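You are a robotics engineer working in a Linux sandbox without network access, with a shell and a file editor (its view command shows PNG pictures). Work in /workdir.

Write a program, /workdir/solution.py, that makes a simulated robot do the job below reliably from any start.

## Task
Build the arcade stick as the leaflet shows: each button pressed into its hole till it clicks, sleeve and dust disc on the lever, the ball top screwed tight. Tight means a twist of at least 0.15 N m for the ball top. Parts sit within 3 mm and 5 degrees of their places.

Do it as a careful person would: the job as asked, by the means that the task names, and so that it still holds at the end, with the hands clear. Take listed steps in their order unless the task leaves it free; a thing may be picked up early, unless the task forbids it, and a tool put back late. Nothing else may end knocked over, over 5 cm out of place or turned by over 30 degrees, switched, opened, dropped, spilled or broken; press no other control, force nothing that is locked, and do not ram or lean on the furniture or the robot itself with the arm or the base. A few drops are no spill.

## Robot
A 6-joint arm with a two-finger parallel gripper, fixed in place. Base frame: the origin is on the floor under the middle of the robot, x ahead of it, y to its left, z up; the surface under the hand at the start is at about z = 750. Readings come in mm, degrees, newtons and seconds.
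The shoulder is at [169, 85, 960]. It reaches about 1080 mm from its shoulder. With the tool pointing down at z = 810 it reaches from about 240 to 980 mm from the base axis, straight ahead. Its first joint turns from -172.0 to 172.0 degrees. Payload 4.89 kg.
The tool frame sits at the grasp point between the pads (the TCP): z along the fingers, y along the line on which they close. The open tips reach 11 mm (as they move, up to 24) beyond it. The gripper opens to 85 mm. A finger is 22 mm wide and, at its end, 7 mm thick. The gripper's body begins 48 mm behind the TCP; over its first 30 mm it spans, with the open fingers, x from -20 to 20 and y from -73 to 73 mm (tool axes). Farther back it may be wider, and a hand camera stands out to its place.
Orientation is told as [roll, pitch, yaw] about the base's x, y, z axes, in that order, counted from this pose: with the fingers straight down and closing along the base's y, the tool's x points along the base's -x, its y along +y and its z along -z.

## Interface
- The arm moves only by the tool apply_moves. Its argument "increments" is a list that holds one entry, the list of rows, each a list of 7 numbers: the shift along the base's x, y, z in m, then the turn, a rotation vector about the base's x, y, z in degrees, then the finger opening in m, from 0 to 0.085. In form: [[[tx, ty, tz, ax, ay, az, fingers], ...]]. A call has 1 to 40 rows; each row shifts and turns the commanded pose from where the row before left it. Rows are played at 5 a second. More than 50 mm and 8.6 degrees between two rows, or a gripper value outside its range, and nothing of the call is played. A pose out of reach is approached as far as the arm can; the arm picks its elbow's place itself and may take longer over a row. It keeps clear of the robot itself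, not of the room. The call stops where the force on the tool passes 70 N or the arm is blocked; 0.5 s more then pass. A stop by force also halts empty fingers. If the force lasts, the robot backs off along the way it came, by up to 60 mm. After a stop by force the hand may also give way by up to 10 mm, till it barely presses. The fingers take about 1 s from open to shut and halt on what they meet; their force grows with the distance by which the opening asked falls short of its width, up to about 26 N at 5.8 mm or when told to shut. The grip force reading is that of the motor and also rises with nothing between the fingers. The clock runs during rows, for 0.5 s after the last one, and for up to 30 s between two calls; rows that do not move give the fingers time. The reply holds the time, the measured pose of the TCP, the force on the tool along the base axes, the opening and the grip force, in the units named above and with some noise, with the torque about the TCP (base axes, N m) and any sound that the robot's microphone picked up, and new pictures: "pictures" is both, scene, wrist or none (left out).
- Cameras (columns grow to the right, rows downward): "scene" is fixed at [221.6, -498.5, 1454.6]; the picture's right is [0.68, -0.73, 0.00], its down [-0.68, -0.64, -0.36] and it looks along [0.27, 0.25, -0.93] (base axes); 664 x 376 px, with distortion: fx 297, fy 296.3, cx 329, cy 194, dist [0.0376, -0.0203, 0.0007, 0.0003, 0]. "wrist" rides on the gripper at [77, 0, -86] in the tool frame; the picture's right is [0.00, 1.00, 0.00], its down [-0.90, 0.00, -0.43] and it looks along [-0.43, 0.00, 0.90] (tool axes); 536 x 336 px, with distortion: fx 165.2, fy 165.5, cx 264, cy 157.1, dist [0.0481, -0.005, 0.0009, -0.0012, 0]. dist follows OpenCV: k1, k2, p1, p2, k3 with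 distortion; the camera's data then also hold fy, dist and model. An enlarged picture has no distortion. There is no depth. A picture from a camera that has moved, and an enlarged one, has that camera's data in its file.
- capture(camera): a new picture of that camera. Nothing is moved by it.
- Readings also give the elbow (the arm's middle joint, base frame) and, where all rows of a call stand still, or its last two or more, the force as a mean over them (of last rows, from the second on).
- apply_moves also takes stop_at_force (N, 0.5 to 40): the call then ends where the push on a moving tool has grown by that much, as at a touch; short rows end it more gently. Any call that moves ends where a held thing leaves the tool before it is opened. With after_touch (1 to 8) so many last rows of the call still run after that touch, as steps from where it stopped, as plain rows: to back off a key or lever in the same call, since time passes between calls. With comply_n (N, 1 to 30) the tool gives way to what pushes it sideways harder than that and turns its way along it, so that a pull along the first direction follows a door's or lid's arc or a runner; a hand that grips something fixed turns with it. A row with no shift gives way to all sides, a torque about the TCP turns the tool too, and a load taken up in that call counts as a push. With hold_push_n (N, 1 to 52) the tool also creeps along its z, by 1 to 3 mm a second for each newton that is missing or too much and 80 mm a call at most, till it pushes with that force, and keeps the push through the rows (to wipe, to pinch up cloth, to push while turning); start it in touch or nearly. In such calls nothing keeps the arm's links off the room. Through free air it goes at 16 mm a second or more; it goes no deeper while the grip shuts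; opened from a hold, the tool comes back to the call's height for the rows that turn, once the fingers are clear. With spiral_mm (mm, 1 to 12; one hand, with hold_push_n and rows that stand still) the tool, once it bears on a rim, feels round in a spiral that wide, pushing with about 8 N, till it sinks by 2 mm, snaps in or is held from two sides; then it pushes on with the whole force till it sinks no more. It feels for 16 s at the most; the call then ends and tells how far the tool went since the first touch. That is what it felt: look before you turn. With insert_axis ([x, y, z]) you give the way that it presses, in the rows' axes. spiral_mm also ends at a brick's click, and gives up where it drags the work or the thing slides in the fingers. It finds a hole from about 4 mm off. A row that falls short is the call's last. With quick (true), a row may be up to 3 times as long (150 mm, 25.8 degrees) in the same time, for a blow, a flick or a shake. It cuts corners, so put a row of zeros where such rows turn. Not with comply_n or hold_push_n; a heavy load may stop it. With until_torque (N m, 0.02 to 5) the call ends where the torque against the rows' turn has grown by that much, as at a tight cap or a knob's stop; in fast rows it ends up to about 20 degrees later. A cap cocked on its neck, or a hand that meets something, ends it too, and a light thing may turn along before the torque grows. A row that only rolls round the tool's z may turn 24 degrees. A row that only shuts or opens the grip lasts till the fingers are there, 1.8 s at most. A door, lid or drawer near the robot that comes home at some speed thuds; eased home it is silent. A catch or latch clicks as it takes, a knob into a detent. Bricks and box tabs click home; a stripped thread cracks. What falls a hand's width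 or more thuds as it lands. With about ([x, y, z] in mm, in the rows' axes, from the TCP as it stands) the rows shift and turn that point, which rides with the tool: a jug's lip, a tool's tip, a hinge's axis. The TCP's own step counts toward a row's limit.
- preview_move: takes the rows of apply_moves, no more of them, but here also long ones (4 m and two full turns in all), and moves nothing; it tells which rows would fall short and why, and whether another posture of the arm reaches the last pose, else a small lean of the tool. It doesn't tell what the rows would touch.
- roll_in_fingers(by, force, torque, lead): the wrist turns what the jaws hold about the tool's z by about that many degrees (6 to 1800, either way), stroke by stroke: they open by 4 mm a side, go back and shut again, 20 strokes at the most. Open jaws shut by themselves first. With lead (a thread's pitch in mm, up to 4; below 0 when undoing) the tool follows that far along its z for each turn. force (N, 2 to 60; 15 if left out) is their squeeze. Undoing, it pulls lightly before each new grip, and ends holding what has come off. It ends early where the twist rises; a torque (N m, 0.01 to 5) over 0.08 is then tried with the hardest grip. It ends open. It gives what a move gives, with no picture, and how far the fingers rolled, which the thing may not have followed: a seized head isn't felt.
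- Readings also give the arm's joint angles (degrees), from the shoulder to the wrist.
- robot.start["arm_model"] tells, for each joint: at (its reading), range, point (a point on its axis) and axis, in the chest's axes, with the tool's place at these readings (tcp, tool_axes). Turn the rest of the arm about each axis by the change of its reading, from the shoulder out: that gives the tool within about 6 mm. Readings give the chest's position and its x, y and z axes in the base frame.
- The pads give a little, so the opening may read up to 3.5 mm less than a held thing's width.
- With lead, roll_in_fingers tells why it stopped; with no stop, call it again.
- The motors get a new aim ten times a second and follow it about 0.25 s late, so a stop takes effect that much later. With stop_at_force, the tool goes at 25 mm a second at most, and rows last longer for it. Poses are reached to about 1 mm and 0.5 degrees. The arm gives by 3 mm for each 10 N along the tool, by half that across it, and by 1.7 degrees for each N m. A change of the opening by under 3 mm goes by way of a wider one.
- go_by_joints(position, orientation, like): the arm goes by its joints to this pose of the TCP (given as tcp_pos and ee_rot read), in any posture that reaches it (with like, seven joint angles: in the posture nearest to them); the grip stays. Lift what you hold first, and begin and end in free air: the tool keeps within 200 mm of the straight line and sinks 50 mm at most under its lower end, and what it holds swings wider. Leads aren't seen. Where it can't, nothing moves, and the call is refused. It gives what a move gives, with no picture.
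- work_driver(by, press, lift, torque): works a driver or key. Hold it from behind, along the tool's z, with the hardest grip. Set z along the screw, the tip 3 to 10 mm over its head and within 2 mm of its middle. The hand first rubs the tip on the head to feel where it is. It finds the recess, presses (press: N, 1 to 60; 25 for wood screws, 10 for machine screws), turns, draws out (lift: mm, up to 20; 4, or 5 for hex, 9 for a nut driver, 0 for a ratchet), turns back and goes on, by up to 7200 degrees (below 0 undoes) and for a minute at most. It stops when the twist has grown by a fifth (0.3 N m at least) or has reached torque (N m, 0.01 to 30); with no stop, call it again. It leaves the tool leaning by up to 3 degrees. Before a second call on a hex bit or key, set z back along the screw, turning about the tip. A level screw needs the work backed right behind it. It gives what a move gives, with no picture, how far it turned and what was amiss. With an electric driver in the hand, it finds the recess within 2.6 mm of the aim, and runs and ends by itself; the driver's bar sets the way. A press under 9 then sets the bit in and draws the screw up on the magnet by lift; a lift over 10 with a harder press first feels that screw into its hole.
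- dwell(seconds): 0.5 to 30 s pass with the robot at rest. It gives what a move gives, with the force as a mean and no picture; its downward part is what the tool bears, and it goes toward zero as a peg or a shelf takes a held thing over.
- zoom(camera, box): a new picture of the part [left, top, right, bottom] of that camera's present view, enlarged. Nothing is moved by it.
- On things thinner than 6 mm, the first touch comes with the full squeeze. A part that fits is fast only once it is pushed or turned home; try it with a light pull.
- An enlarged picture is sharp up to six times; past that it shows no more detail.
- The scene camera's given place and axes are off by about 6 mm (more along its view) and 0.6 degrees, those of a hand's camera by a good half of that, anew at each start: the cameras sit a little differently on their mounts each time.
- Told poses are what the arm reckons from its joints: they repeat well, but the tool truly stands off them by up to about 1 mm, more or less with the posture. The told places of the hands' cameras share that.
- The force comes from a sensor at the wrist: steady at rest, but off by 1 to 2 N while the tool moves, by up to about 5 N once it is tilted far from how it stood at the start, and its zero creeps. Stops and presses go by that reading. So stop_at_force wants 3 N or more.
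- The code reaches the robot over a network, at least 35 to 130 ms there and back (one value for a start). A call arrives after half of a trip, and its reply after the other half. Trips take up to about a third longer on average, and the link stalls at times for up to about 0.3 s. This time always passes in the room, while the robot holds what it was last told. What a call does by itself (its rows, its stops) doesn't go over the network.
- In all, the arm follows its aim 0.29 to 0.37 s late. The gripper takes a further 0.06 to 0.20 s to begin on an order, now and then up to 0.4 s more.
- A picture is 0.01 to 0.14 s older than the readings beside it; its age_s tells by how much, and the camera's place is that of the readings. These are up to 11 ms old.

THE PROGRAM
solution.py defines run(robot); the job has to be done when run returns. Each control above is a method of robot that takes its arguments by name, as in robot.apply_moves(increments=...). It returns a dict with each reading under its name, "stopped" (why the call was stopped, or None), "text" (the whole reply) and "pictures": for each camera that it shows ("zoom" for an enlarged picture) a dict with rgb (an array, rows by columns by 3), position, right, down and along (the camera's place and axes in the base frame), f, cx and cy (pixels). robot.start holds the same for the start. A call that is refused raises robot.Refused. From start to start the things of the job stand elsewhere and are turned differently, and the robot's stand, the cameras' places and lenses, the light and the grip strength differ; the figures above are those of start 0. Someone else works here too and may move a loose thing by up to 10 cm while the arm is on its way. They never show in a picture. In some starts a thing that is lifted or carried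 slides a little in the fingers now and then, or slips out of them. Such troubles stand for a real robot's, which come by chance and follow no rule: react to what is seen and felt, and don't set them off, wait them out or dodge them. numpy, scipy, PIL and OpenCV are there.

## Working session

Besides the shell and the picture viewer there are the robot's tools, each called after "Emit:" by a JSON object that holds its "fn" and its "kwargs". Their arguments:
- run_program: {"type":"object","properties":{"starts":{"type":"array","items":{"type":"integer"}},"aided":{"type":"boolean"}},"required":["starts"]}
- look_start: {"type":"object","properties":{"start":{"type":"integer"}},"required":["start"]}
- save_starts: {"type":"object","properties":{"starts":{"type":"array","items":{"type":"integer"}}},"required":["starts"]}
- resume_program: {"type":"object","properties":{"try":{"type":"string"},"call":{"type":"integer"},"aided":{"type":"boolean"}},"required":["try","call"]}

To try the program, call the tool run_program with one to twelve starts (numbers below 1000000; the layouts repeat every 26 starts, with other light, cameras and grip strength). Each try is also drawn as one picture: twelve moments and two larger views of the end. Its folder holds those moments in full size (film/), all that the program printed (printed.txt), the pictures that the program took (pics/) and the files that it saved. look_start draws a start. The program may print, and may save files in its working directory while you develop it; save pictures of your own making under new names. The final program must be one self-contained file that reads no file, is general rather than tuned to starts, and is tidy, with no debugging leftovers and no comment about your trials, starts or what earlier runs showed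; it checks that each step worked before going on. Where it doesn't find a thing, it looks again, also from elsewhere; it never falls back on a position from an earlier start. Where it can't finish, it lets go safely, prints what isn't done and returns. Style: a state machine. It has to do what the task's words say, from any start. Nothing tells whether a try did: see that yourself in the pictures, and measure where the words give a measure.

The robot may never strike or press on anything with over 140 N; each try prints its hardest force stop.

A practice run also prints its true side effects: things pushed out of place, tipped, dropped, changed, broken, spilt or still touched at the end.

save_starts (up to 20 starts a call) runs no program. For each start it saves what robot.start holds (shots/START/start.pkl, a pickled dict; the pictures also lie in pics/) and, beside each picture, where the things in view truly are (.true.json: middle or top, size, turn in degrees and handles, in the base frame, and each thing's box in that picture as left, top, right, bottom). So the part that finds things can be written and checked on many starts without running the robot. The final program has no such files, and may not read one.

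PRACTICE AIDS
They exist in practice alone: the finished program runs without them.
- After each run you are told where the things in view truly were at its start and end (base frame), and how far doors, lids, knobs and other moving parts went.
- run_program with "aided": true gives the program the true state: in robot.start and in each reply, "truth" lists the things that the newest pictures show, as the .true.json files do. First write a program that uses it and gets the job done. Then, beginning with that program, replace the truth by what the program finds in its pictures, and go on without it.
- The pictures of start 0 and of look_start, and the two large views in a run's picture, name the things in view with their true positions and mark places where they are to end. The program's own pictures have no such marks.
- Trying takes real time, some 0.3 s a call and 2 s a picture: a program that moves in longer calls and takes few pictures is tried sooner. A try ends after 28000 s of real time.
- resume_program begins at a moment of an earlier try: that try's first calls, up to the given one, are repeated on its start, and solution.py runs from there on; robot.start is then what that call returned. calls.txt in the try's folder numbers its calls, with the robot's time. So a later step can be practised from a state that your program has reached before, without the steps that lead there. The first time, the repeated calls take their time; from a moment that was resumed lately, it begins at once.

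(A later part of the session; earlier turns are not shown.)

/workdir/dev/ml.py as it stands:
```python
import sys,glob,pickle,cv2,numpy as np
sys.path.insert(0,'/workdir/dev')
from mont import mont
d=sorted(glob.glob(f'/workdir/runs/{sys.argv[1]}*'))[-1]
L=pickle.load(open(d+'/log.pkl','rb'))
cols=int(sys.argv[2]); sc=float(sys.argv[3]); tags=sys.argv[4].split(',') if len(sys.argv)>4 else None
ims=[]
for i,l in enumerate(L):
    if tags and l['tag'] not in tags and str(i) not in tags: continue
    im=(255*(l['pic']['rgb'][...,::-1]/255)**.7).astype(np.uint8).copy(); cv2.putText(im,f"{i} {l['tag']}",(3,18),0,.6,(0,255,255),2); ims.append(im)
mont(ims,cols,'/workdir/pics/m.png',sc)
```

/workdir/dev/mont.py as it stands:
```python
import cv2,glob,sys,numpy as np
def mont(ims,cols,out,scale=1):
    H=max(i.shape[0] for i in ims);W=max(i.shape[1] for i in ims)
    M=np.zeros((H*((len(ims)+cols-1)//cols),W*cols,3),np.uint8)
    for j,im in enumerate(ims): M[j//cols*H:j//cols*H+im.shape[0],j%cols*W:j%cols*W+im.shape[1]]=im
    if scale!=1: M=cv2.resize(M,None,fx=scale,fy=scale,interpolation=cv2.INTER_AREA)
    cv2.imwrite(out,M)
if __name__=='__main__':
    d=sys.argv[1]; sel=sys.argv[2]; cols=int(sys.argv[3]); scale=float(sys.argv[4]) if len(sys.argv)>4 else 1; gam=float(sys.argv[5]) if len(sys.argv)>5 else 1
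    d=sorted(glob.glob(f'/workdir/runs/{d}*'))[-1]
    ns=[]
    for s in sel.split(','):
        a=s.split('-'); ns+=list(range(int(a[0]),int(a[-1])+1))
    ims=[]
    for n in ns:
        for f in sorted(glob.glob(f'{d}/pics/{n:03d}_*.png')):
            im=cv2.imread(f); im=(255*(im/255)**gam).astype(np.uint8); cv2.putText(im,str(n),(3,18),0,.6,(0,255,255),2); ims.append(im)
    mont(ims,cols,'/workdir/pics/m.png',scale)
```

View /workdir/pics/m.png

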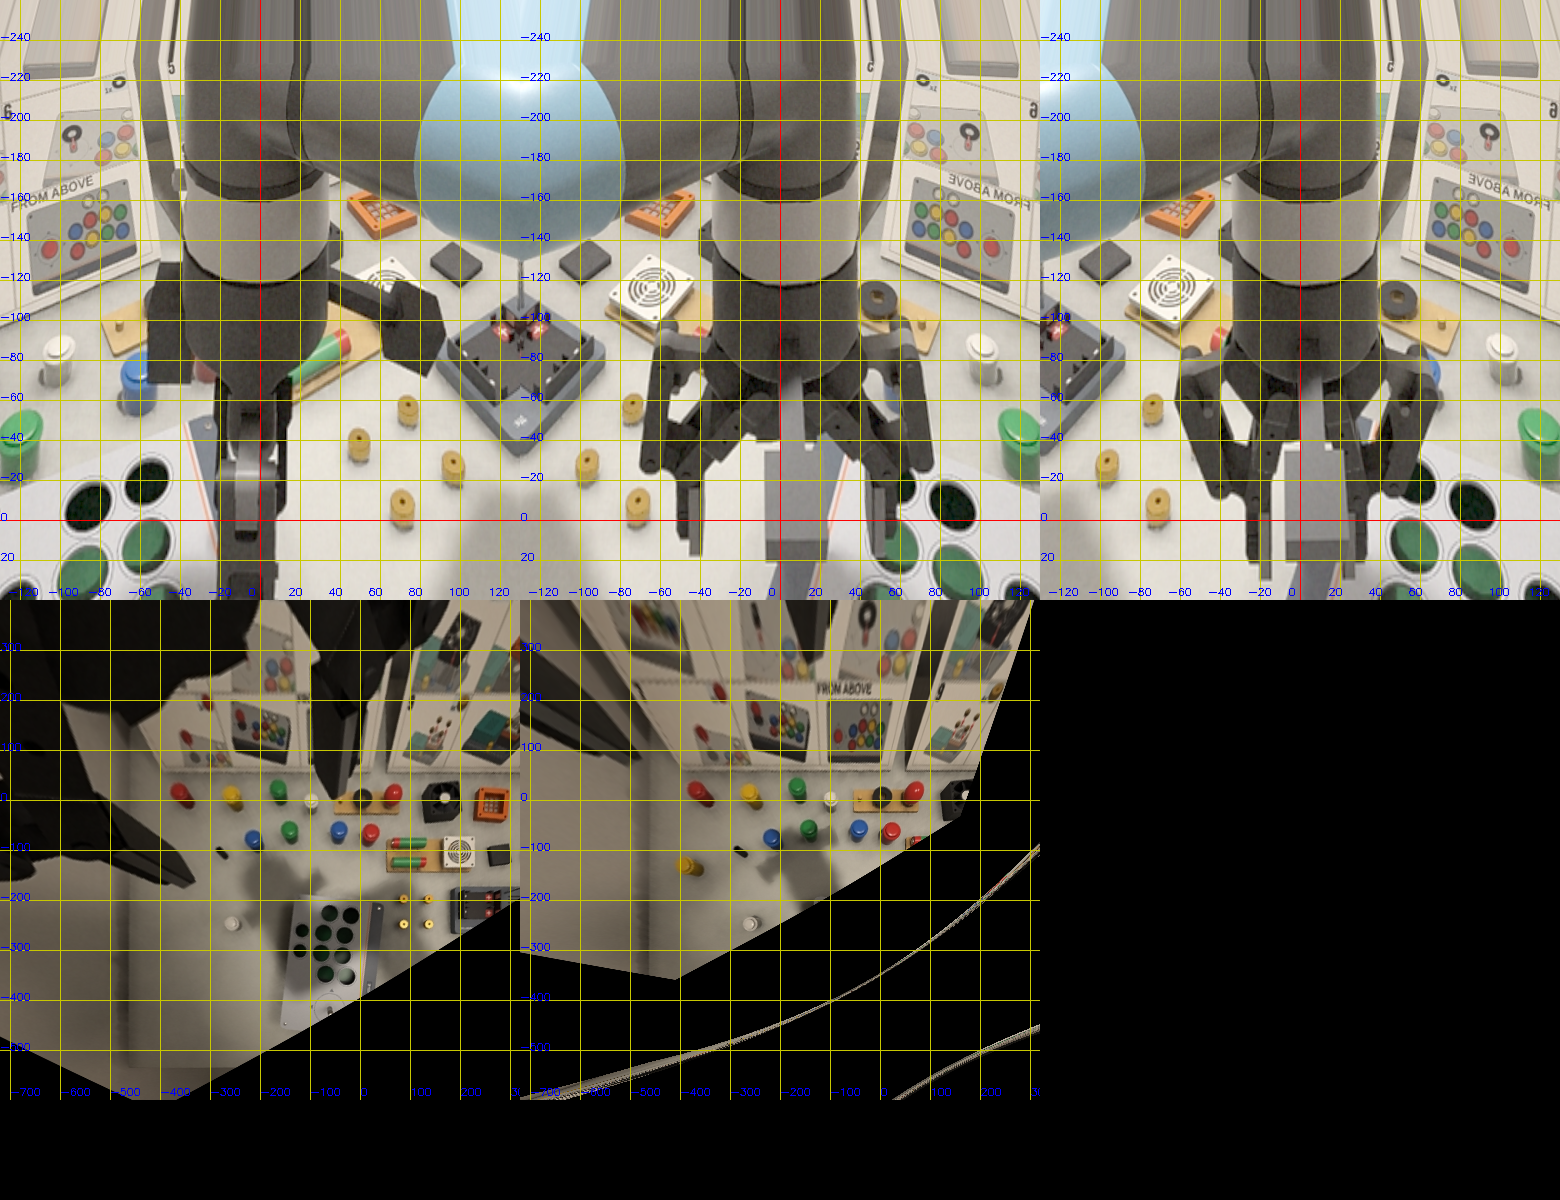

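```bash
mkdir -p /workdir/src && cd /workdir && cat > src/a_head.py <<'EOF'
"""Builds the arcade stick: buttons, lever sleeve, dust disc and ball top, in the leaflet's order.

Lengths are in mm, angles in degrees, forces in N; places are in the robot's base frame.
"""
from dataclasses import dataclass, field

import cv2
import numpy as np
from scipy.ndimage import gaussian_filter1d, maximum_filter
from scipy.optimize import least_squares
from scipy.spatial import ConvexHull
from scipy.spatial.transform import Rotation

UP = np.array([0.0, 0.0, 1.0])
TABLE_Z = 750.0

# The case, in its own frame: x along it away from the lever, y towards the white buttons.
CASE_HALF = np.array([120.0, 80.0])
CASE_HEIGHT = 50.0
LEVER = np.array([-76.0, -4.0])
LEVER_HEIGHT = 34.0
LEVER_RING = 27.0
STRIPE_Y = -58.0

# The leaflet's steps: which part goes where.
STEPS = [
    ("white", (20, 60)), ("white", (56, 60)),
    ("green", (92, 15)), ("yellow", (56, 22)), ("red", (20, 22)), ("blue", (-16, 10)),
    ("blue", (92, -23)), ("green", (56, -16)), ("yellow", (20, -16)), ("red", (-16, -28)),
    ("sleeve", LEVER), ("disc", LEVER), ("ball", LEVER),
]
HOLES = np.array([place for _, place in STEPS[:10]], float)
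HOLE_RADII = np.array([12.0] * 2 + [15.0] * 8)

EOF
cat > src/b_arm.py <<'EOF'

# ---------------------------------------------------------------- geometry

def unit(v):
    return v / np.maximum(np.linalg.norm(v, axis=-1, keepdims=True), 1e-9)


def turn(vector):
    """The rotation matrix of a rotation vector in degrees."""
    return Rotation.from_rotvec(vector, degrees=True).as_matrix()


def heading(angle):
    a = np.radians(angle)
    return np.stack([np.cos(a), np.sin(a), np.zeros_like(a)], -1)


def bearing(v):
    return np.degrees(np.arctan2(v[..., 1], v[..., 0]))


def wrap(angle):
    return (angle + 180.0) % 360.0 - 180.0


def angle_between(a, b):
    return np.degrees(np.arccos(np.clip(np.sum(unit(a) * unit(b), -1), -1, 1)))


def swing(a, b):
    """The shortest rotation vector that takes direction a to direction b."""
    return unit(np.cross(a, b)) * angle_between(a, b)


def at_height(point, z):
    return np.array([point[0], point[1], z], float)


FINGERS_DOWN = np.diag([-1.0, 1.0, -1.0])


def attitude(yaw, lean=0.0):
    """Tool axes at a yaw, the fingers leaning towards that yaw about their closing line."""
    return turn(UP * yaw) @ turn([0.0, -lean, 0.0]) @ FINGERS_DOWN


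def tilt_and_yaw(axes):
    tilt = swing(-UP, axes[:, 2])
    return tilt, bearing(-(turn(-tilt) @ axes)[:, 0])


# ---------------------------------------------------------------- the arm

def tip_length(opening):
    """How far the finger tips reach beyond the TCP."""
    return float(np.interp(opening, [0, 14, 33, 48, 60, 72, 85], [23.8, 24.2, 23, 21.1, 18.7, 15.4, 10.8]))


class Arm:
    """Moves the tool along straight lines and keeps the latest readings."""

    STRETCH = 0.978
    ROLL_LIMIT = 170.0

    def __init__(self, robot):
        self.robot = robot
        self.note(robot.start)
        self.opening = min(self.width, 85.0)
        model = robot.start["arm_model"]
        point = np.array(model["point"]) + robot.start["chest position"]
        side = np.array(model["axis"][1])
        flat = point - np.outer((point - point[0]) @ side, side)
        self.shoulder = point[0]
        self.offset = (point[5] - point[0]) @ side
        self.span = np.linalg.norm(flat[3] - flat[1]) + np.linalg.norm(flat[4] - flat[3])
        self.wrist_link = np.linalg.norm(point[6, :2] - point[5, :2])
        self.hand_length = point[5, 2] - self.position[2]

    def note(self, reply):
        self.reply = reply
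        self.position = np.array(reply["tcp_pos"], float)
        self.axes = Rotation.from_euler("xyz", reply["ee_rot"], degrees=True).as_matrix() @ FINGERS_DOWN
        self.width = reply["grip_width"]
        self.stopped = reply["stopped"]
        return reply

    def heard(self, *sounds):
        lines = [line for line in self.reply["text"].splitlines() if line.startswith("heard")]
        return any(sound in line for sound in sounds for line in lines)

    def posture(self, position, axes):
        """For tool poses: the share of its length that the arm is stretched to, and the last joint's angle."""
        x, z = axes[..., 0], axes[..., 2]
        wrist = position - self.hand_length * z - self.shoulder
        distance = np.maximum(np.linalg.norm(wrist[..., :2], axis=-1), self.offset + 1)
        swivel = bearing(wrist) - np.degrees(np.arcsin(self.offset / distance))
        link = unit(np.cross(z, heading(swivel + 90)))
        forearm_end = wrist - self.wrist_link * link
        stretch = np.hypot(np.sum(forearm_end * heading(swivel), -1), forearm_end[..., 2]) / self.span
        roll = np.degrees(np.arctan2(np.sum(np.cross(x, link) * z, -1), -np.sum(link * x, -1)))
        return stretch, roll

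    def reaches(self, position, axes):
        stretch, roll = self.posture(position, axes)
        return (stretch < self.STRETCH) & (stretch > 0.25) & (np.abs(roll) < self.ROLL_LIMIT)

    def outward(self, point):
        """The yaw at which the last joint stands in the middle of its range."""
        wrist = np.asarray(point)[:2] - self.shoulder[:2]
        return bearing(wrist) - np.degrees(np.arcsin(self.offset / max(np.linalg.norm(wrist), 200.0)))

    def _path(self, position, axes, step):
        (tilt0, yaw0), (tilt1, yaw1) = tilt_and_yaw(self.axes), tilt_and_yaw(axes)
        rolled = self.posture(position, axes)[1] - self.posture(self.position, self.axes)[1]
        expected = wrap(self.outward(position) - self.outward(self.position)) - rolled
        yawed = expected + wrap(yaw1 - yaw0 - expected)
        angle = np.hypot(yawed, np.linalg.norm(tilt1 - tilt0))
        count = int(np.ceil(max(np.linalg.norm(position - self.position) / step, angle / 7.0, 1)))
        paces = np.ones(count) if count < 4 else np.r_[0.35, 0.7, np.ones(count - 2), 0.7, 0.35]
        shares = np.r_[0, np.cumsum(paces)] / paces.sum()
        return [(self.position + s * (position - self.position),
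                 turn(tilt0 + s * (tilt1 - tilt0)) @ attitude(yaw0 + s * yawed)) for s in shares]

    def go(self, position=None, axes=None, opening=None, step=30.0, rest=0, **options):
        """Goes straight to a pose; tells whether it got there without being stopped."""
        position = self.position if position is None else np.asarray(position, float)
        axes = self.axes if axes is None else axes
        if opening is not None:
            self.opening = float(opening)
        path = self._path(position, axes, step)
        rows = [np.r_[(p1 - p0) / 1000, Rotation.from_matrix(a1 @ a0.T).as_rotvec(degrees=True)]
                for (p0, a0), (p1, a1) in zip(path, path[1:])] + [np.zeros(6)] * rest
        rows = [row.tolist() + [self.opening / 1000] for row in rows]
        for first in range(0, len(rows), 40):
            self.note(self.robot.apply_moves(increments=[rows[first:first + 40]], **options))
            if self.stopped:
                return False
        return True

    def settle(self, position, axes):
        """Closes in on a nearby pose."""
        for _ in range(3):
            if np.linalg.norm(position - self.position) < 0.4 and angle_between(axes[:, 2], self.axes[:, 2]) < 0.4:
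                break
            self.go(position, axes, step=10, rest=1)

    def feel(self, position, force=5.0, step=3.0, **options):
        """Goes slowly to a place; tells whether it touched something on the way."""
        return not self.go(position, step=step, stop_at_force=force, **options)

    def grip(self, opening):
        self.go(opening=opening)
        return self.width

EOF
cat > src/c_view.py <<'EOF'

# ---------------------------------------------------------------- cameras

class View:
    """A picture and its camera. The mount error is a shift and a turn in the camera's own axes."""

    def __init__(self, picture, mount_error=np.zeros(6)):
        self.rgb = picture["rgb"]
        self.size = np.array(self.rgb.shape[1::-1])
        self.focal = np.array([picture["f"], picture.get("fy", picture["f"])])
        self.middle = np.array([picture["cx"], picture["cy"]])
        self.dist = np.asarray(picture.get("dist", np.zeros(5)), float)
        self.told_place = np.asarray(picture["position"], float)
        self.told_axes = Rotation.from_matrix([picture["right"], picture["down"], picture["along"]]).as_matrix()
        self.correct(mount_error)

    def correct(self, mount_error):
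        self.place = self.told_place + mount_error[:3] @ self.told_axes
        self.axes = turn(mount_error[3:]) @ self.told_axes

    def project(self, points):
        local = (points - self.place) @ self.axes.T
        flat = local[..., :2] / np.maximum(local[..., 2:], 1e-3)
        if self.dist.any():
            r2 = np.minimum(np.sum(flat ** 2, -1, keepdims=True), 5.0)
            flat = flat * (1 + self.dist[0] * r2 + self.dist[1] * r2 ** 2)
        return flat * self.focal + self.middle

    def rays(self, pixels):
        flat = seen = (pixels - self.middle) / self.focal
        for _ in range(5):
            r2 = np.sum(flat ** 2, -1, keepdims=True)
            flat = seen / (1 + self.dist[0] * r2 + self.dist[1] * r2 ** 2)
        return unit(np.concatenate([flat, np.ones_like(flat[..., :1])], -1) @ self.axes)

    def on_level(self, pixels, z):
        rays = self.rays(pixels)
        return self.place + rays * (z - self.place[2]) / np.minimum(rays[..., 2:], -0.05)

    def shows(self, pixels, margin=2):
        return np.all((pixels >= margin) & (pixels <= self.size - 1 - margin), -1)

    def pixel_size(self, point):
        return float((point - self.place) @ self.axes[2] / self.focal[0])


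def sample(image, pixels):
    grid = np.clip(pixels, -1e4, 1e4).astype(np.float32)
    return cv2.remap(image, grid[..., 0], grid[..., 1], cv2.INTER_LINEAR, borderMode=cv2.BORDER_REPLICATE)


class Eye:
    """The hand camera."""

    def __init__(self, robot, arm):
        self.robot, self.arm = robot, arm
        self.picture = robot.start["pictures"]["wrist"]
        view = View(self.picture)
        self.place = (view.place - arm.position) @ arm.axes
        self.axes = view.axes @ arm.axes
        self.mount_error = np.zeros(6)

    def stand(self, target, axes, distance, off_axis=8.0):
        """Where the TCP has to be for the camera to see the target from a distance, clear of the fingers."""
        sight = np.array([-np.sin(np.radians(off_axis)), 0.0, np.cos(np.radians(off_axis))])
        return target - axes @ (self.place + distance * sight)

    def look(self, target, height):
        """An enlarged picture round the target that is at least so many mm high."""
        right, down, along = self.axes @ self.arm.axes.T
        place = self.arm.position + self.arm.axes @ self.place
        whole = View(dict(self.picture, position=place, right=right, down=down, along=along), self.mount_error)
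        half = whole.size / 2 * np.clip(height / whole.pixel_size(target) / whole.size[1], 1 / 6, 1)
        middle = np.clip(whole.project(target), half, whole.size - half)
        reply = self.robot.zoom(camera="wrist", box=np.r_[middle - half, middle + half].tolist())
        return View(reply["pictures"]["zoom"], self.mount_error)

EOF
cat > src/f_plan.py <<'EOF'

# ---------------------------------------------------------------- keeping the hand clear

def box_points(xs, ys, zs):
    return np.stack(np.meshgrid(xs, ys, zs), -1).reshape(-1, 3)


def hand_outline(opening):
    """Points on the outside of the fingers, the gripper, its camera and the wrist, in tool axes."""
    half, tip = opening / 2, tip_length(opening)
    finger = np.vstack([
        box_points([-11, -4, 4, 11], [half, half + 7.5], [tip, tip - 6]),
        box_points([-11, 0, 11], [half, half + 13], [tip - 14, tip - 26, tip - 38]),
        box_points([-14, 0, 14], [half + 18, half + 31], [tip - 42]),
        box_points([-18, 18], [half + 30, max(half + 30, 66)], [-55, -75, -95])])
    round_parts = [heading(np.arange(0, 360, 30.0)) * radius + UP * z
                   for radius, z in ((38, -80), (38, -130), (42, -190), (45, -280))]
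    return np.vstack([finger, finger * [1, -1, 1], box_points([-20, 20], [-20, 0, 20], [-48]),
                      box_points([-56], [-20, 20], [-78, -128]),
                      box_points([65, 82, 99], [-17, 0, 17], [-80, -120])] + round_parts)

EOF
cat > dev/e4.py <<'EOF'
import pickle
def tr(robot,cam='scene'):
    return robot.capture(camera=cam)['truth']
def run(robot):
    arm=Arm(robot); eye=Eye(robot,arm); log=[]
    known={}
    T0=robot.start['truth']
    zoom=robot.zoom
    class R:
        def zoom(s,**k):
            r=zoom(**k); s.r=r; return r
    eye.robot=rr=R()
    def look(tag,P,h,**k):
        eye.look(np.array(P,float),h)
        log.append(dict(tag=tag,pic=rr.r['pictures']['zoom'],p=arm.position.copy(),R=arm.axes.copy(),g=arm.width,truth=rr.r['truth'],aim=np.array(P,float),**k))
        return rr.r['truth']
    def case(T):
        c=[t for t in T if t['name']=='arcade stick case']
        if c: known['c']=at_height(np.array(c[0]['centre'])+turn(UP*c[0]['yaw'])@[20,5,0],800)
        return known['c']
    c=case(T0); o=arm.outward(c)
    def calview(psi,tiltdir,tilt,dist,side=0):
        c=known['c']; o=arm.outward(c)
        A=turn(np.cross(-UP,heading(o+tiltdir))*tilt)@attitude(o+psi)
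        arm.go(eye.stand(c,A,dist)+side*A[:,1],A,rest=2)
        case(look('cal',c,190))
    calview(0,0,0,320)
    T=tr(robot); c=case(T)
    for d in(-60,0,60):
        A=attitude(o+d,15); arm.go(at_height(c,1030),A,rest=1)
        for r in(40,290): look('survey',at_height(c+r*heading(o+d),770),290)
    for a in((60,0,0,200),(150,0,25,210),(90,0,0,210,70),(90,0,0,210,-70),(0,0,25,210),(0,0,0,190),(-70,-60,22,210),(-150,0,0,190),(-90,30,25,210)):
        calview(*a)
    T=tr(robot); c=case(T)
    arm.go(at_height(c,900),attitude(o),opening=48)
    parts=[t for t in T if t['name'].endswith(('button','sleeve','disc','top'))]
    P=np.array([t['centre'] for t in parts]+[c,arm.shoulder])[:,:2]; hull=ConvexHull(P).equations
    pts=hand_outline(48)
    def plan(p,leans,extra=0,pref=0):
        best=None
        for lean in leans:
            for psi in range(-180,180,10):
                A=attitude(arm.outward(p)+psi,lean); q=p-15*A[:,2]+UP*45
                if not(arm.reaches(q,A) and arm.reaches(at_height(q,890),A)): continue
                W=q+pts@A.T
                if W[:,2].min()<790 or W[np.linalg.norm(W[:,:2]-c[:2],axis=1)<170][:,2].min(initial=900)<812: continue
                ex=(W[:,:2]@hull[:,:2].T+hull[:,2]).max()
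                cost=(lean/15)**2+(max(ex-40,0)/14)**2+(wrap(psi-pref)/150)**2+3*(lean>18)
                if best is None or cost<best[0]: best=(cost,q,A,psi,lean,ex)
        return best
    for t in parts:
        p=at_height(t['centre'],t['foot_top_z'][1]-5)
        if t['name']=='ball top': p=np.array(t['centre'])
        b=plan(p,(0,8,-8,15,-15,22,-22,28,-28,34,-34,40,-40))
        if b is None: print('none',t); continue
        _,q,A,psi,lean,ex=b
        arm.go(at_height(q,890),A); ok=arm.go(q,A,rest=1)
        if not ok or np.linalg.norm(arm.position-q)>2: print('short',t['name'],q,arm.position,arm.stopped)
        look('near',p,80,name=t['name'],lean=lean)
        arm.go(at_height(q,890),A)
        if t['name']=='ball top':
            for psi,lean in((0,20),(-60,25),(70,15),(-140,0)):
                A=attitude(arm.outward(p)+psi,lean); q=p-15*A[:,2]+UP*60
                if not arm.reaches(q,A): continue
                arm.go(at_height(q,890),A); arm.go(q,A,rest=1); look('ball',p,60); arm.go(at_height(q,890),A)
    A=attitude(o,40); arm.go(at_height(c,950),A,opening=85)
    d=[t for t in parts if t['name']=='dust disc'][0]
    lf=at_height(np.array(d['centre'])+turn(UP*d['yaw'])@[-60,90,0],810)
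    arm.go(at_height(c,950),attitude(bearing(lf-c),45)); look('leaflet',lf,170)
    pickle.dump(log,open('log.pkl','wb'))
EOF
cat src/a_head.py src/b_arm.py src/c_view.py src/f_plan.py dev/e4.py > solution.py; python3 -c "
import pickle,solution as S,numpy as np
class R: start=pickle.load(open('shots/0/start.pkl','rb'))
a=S.Arm(R); print(a.shoulder,a.offset,a.span,a.wrist_link,a.hand_length,a.posture(a.position,a.axes),a.outward(a.position))
print(a.posture(np.array([980.,0,810]),S.attitude(0)), S.tilt_and_yaw(S.attitude(40,20)),S.attitude(0,20)[:,2])
"
```

```text
[6.0e+01 1.0e-01 9.6e+02] 133.96937999999997 817.0420218912141 100.03729304614355 242.0 (np.float64(0.5623948578550639), np.float64(-51.93983845420586)) -52.019116018674964
(np.float64(0.9979451981034757), np.float64(-8.379347200830544)) (array([ 12.85575219, -15.32088886,   0.        ]), np.float64(40.0)) [ 0.34202014  0.         -0.93969262]
```

Emit:
{"fn": "run_program", "kwargs": {"starts": [13], "aided": true}}

```text
start 13: the program ran to its end; ended at 164 s after 103 calls; force stops 0; side effects: none; picture: runs/008_start13/film.png
truly, at the start (base frame, mm): arcade stick case middle [500.0, 620.0, 792.0], turned 70.0 degrees; lever sleeve middle [419.0, 422.0, 762.0], turned -114.0 degrees; dust disc middle [722.0, 411.0, 764.0], turned -90.0 degrees; blue arcade button middle [652.0, 452.0, 766.0], turned -86.0 degrees; red arcade button middle [643.0, 832.0, 766.0], turned -174.0 degrees; yellow arcade button middle [695.0, 734.0, 766.0], turned 101.0 degrees; green arcade button middle [659.0, 569.0, 766.0], turned 21.0 degrees; red arcade button middle [659.0, 395.0, 766.0], turned 58.0 degrees; yellow arcade button middle [696.0, 507.0, 766.0], turned 79.0 degrees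; green arcade button middle [729.0, 621.0, 766.0], turned -170.0 degrees; blue arcade button middle [671.0, 626.0, 766.0], turned 168.0 degrees; small white button middle [729.0, 564.0, 764.0], turned -160.0 degrees; small white button middle [536.0, 379.0, 764.0], turned -97.0 degrees; ball top middle [730.0, 309.0, 767.0], turned 3.0 degrees; thumb nut middle [475.0, 329.0, 756.0], turned -90.0 degrees; thumb nut middle [475.0, 279.0, 756.0], turned -90.0 degrees
truly, at the end (base frame, mm): arcade stick case middle [500.0, 620.0, 792.0], turned 70.0 degrees; lever sleeve middle [419.0, 422.0, 762.0], turned -114.0 degrees; dust disc middle [722.0, 411.0, 764.0], turned -90.0 degrees; blue arcade button middle [652.0, 452.0, 766.0], turned -86.0 degrees; red arcade button middle [643.0, 832.0, 766.0], turned -174.0 degrees; yellow arcade button middle [695.0, 734.0, 766.0], turned 101.0 degrees; green arcade button middle [659.0, 569.0, 766.0], turned 21.0 degrees; red arcade button middle [659.0, 395.0, 766.0], turned 58.0 degrees; yellow arcade button middle [696.0, 507.0, 766.0], turned 79.0 degrees; green arcade button middle [715.0, 690.0, 766.0], turned -166.0 degrees; blue arcade button middle [671.0, 626.0, 766.0], turned 168.0 degrees; small white button middle [729.0, 564.0, 764.0], turned -160.0 degrees; small white button middle [536.0, 379.0, 764.0], turned -97.0 degrees; ball top middle [730.0, 309.0, 767.0], turned 3.0 degrees; thumb nut middle [525.0, 329.0, 756.0], turned -90.0 degrees; thumb nut middle [475.0, 329.0, 756.0], turned -90.0 degrees
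```

```bash
cd /workdir; python3 dev/ml.py 008 6 0.6
```

```text
(no output)
```

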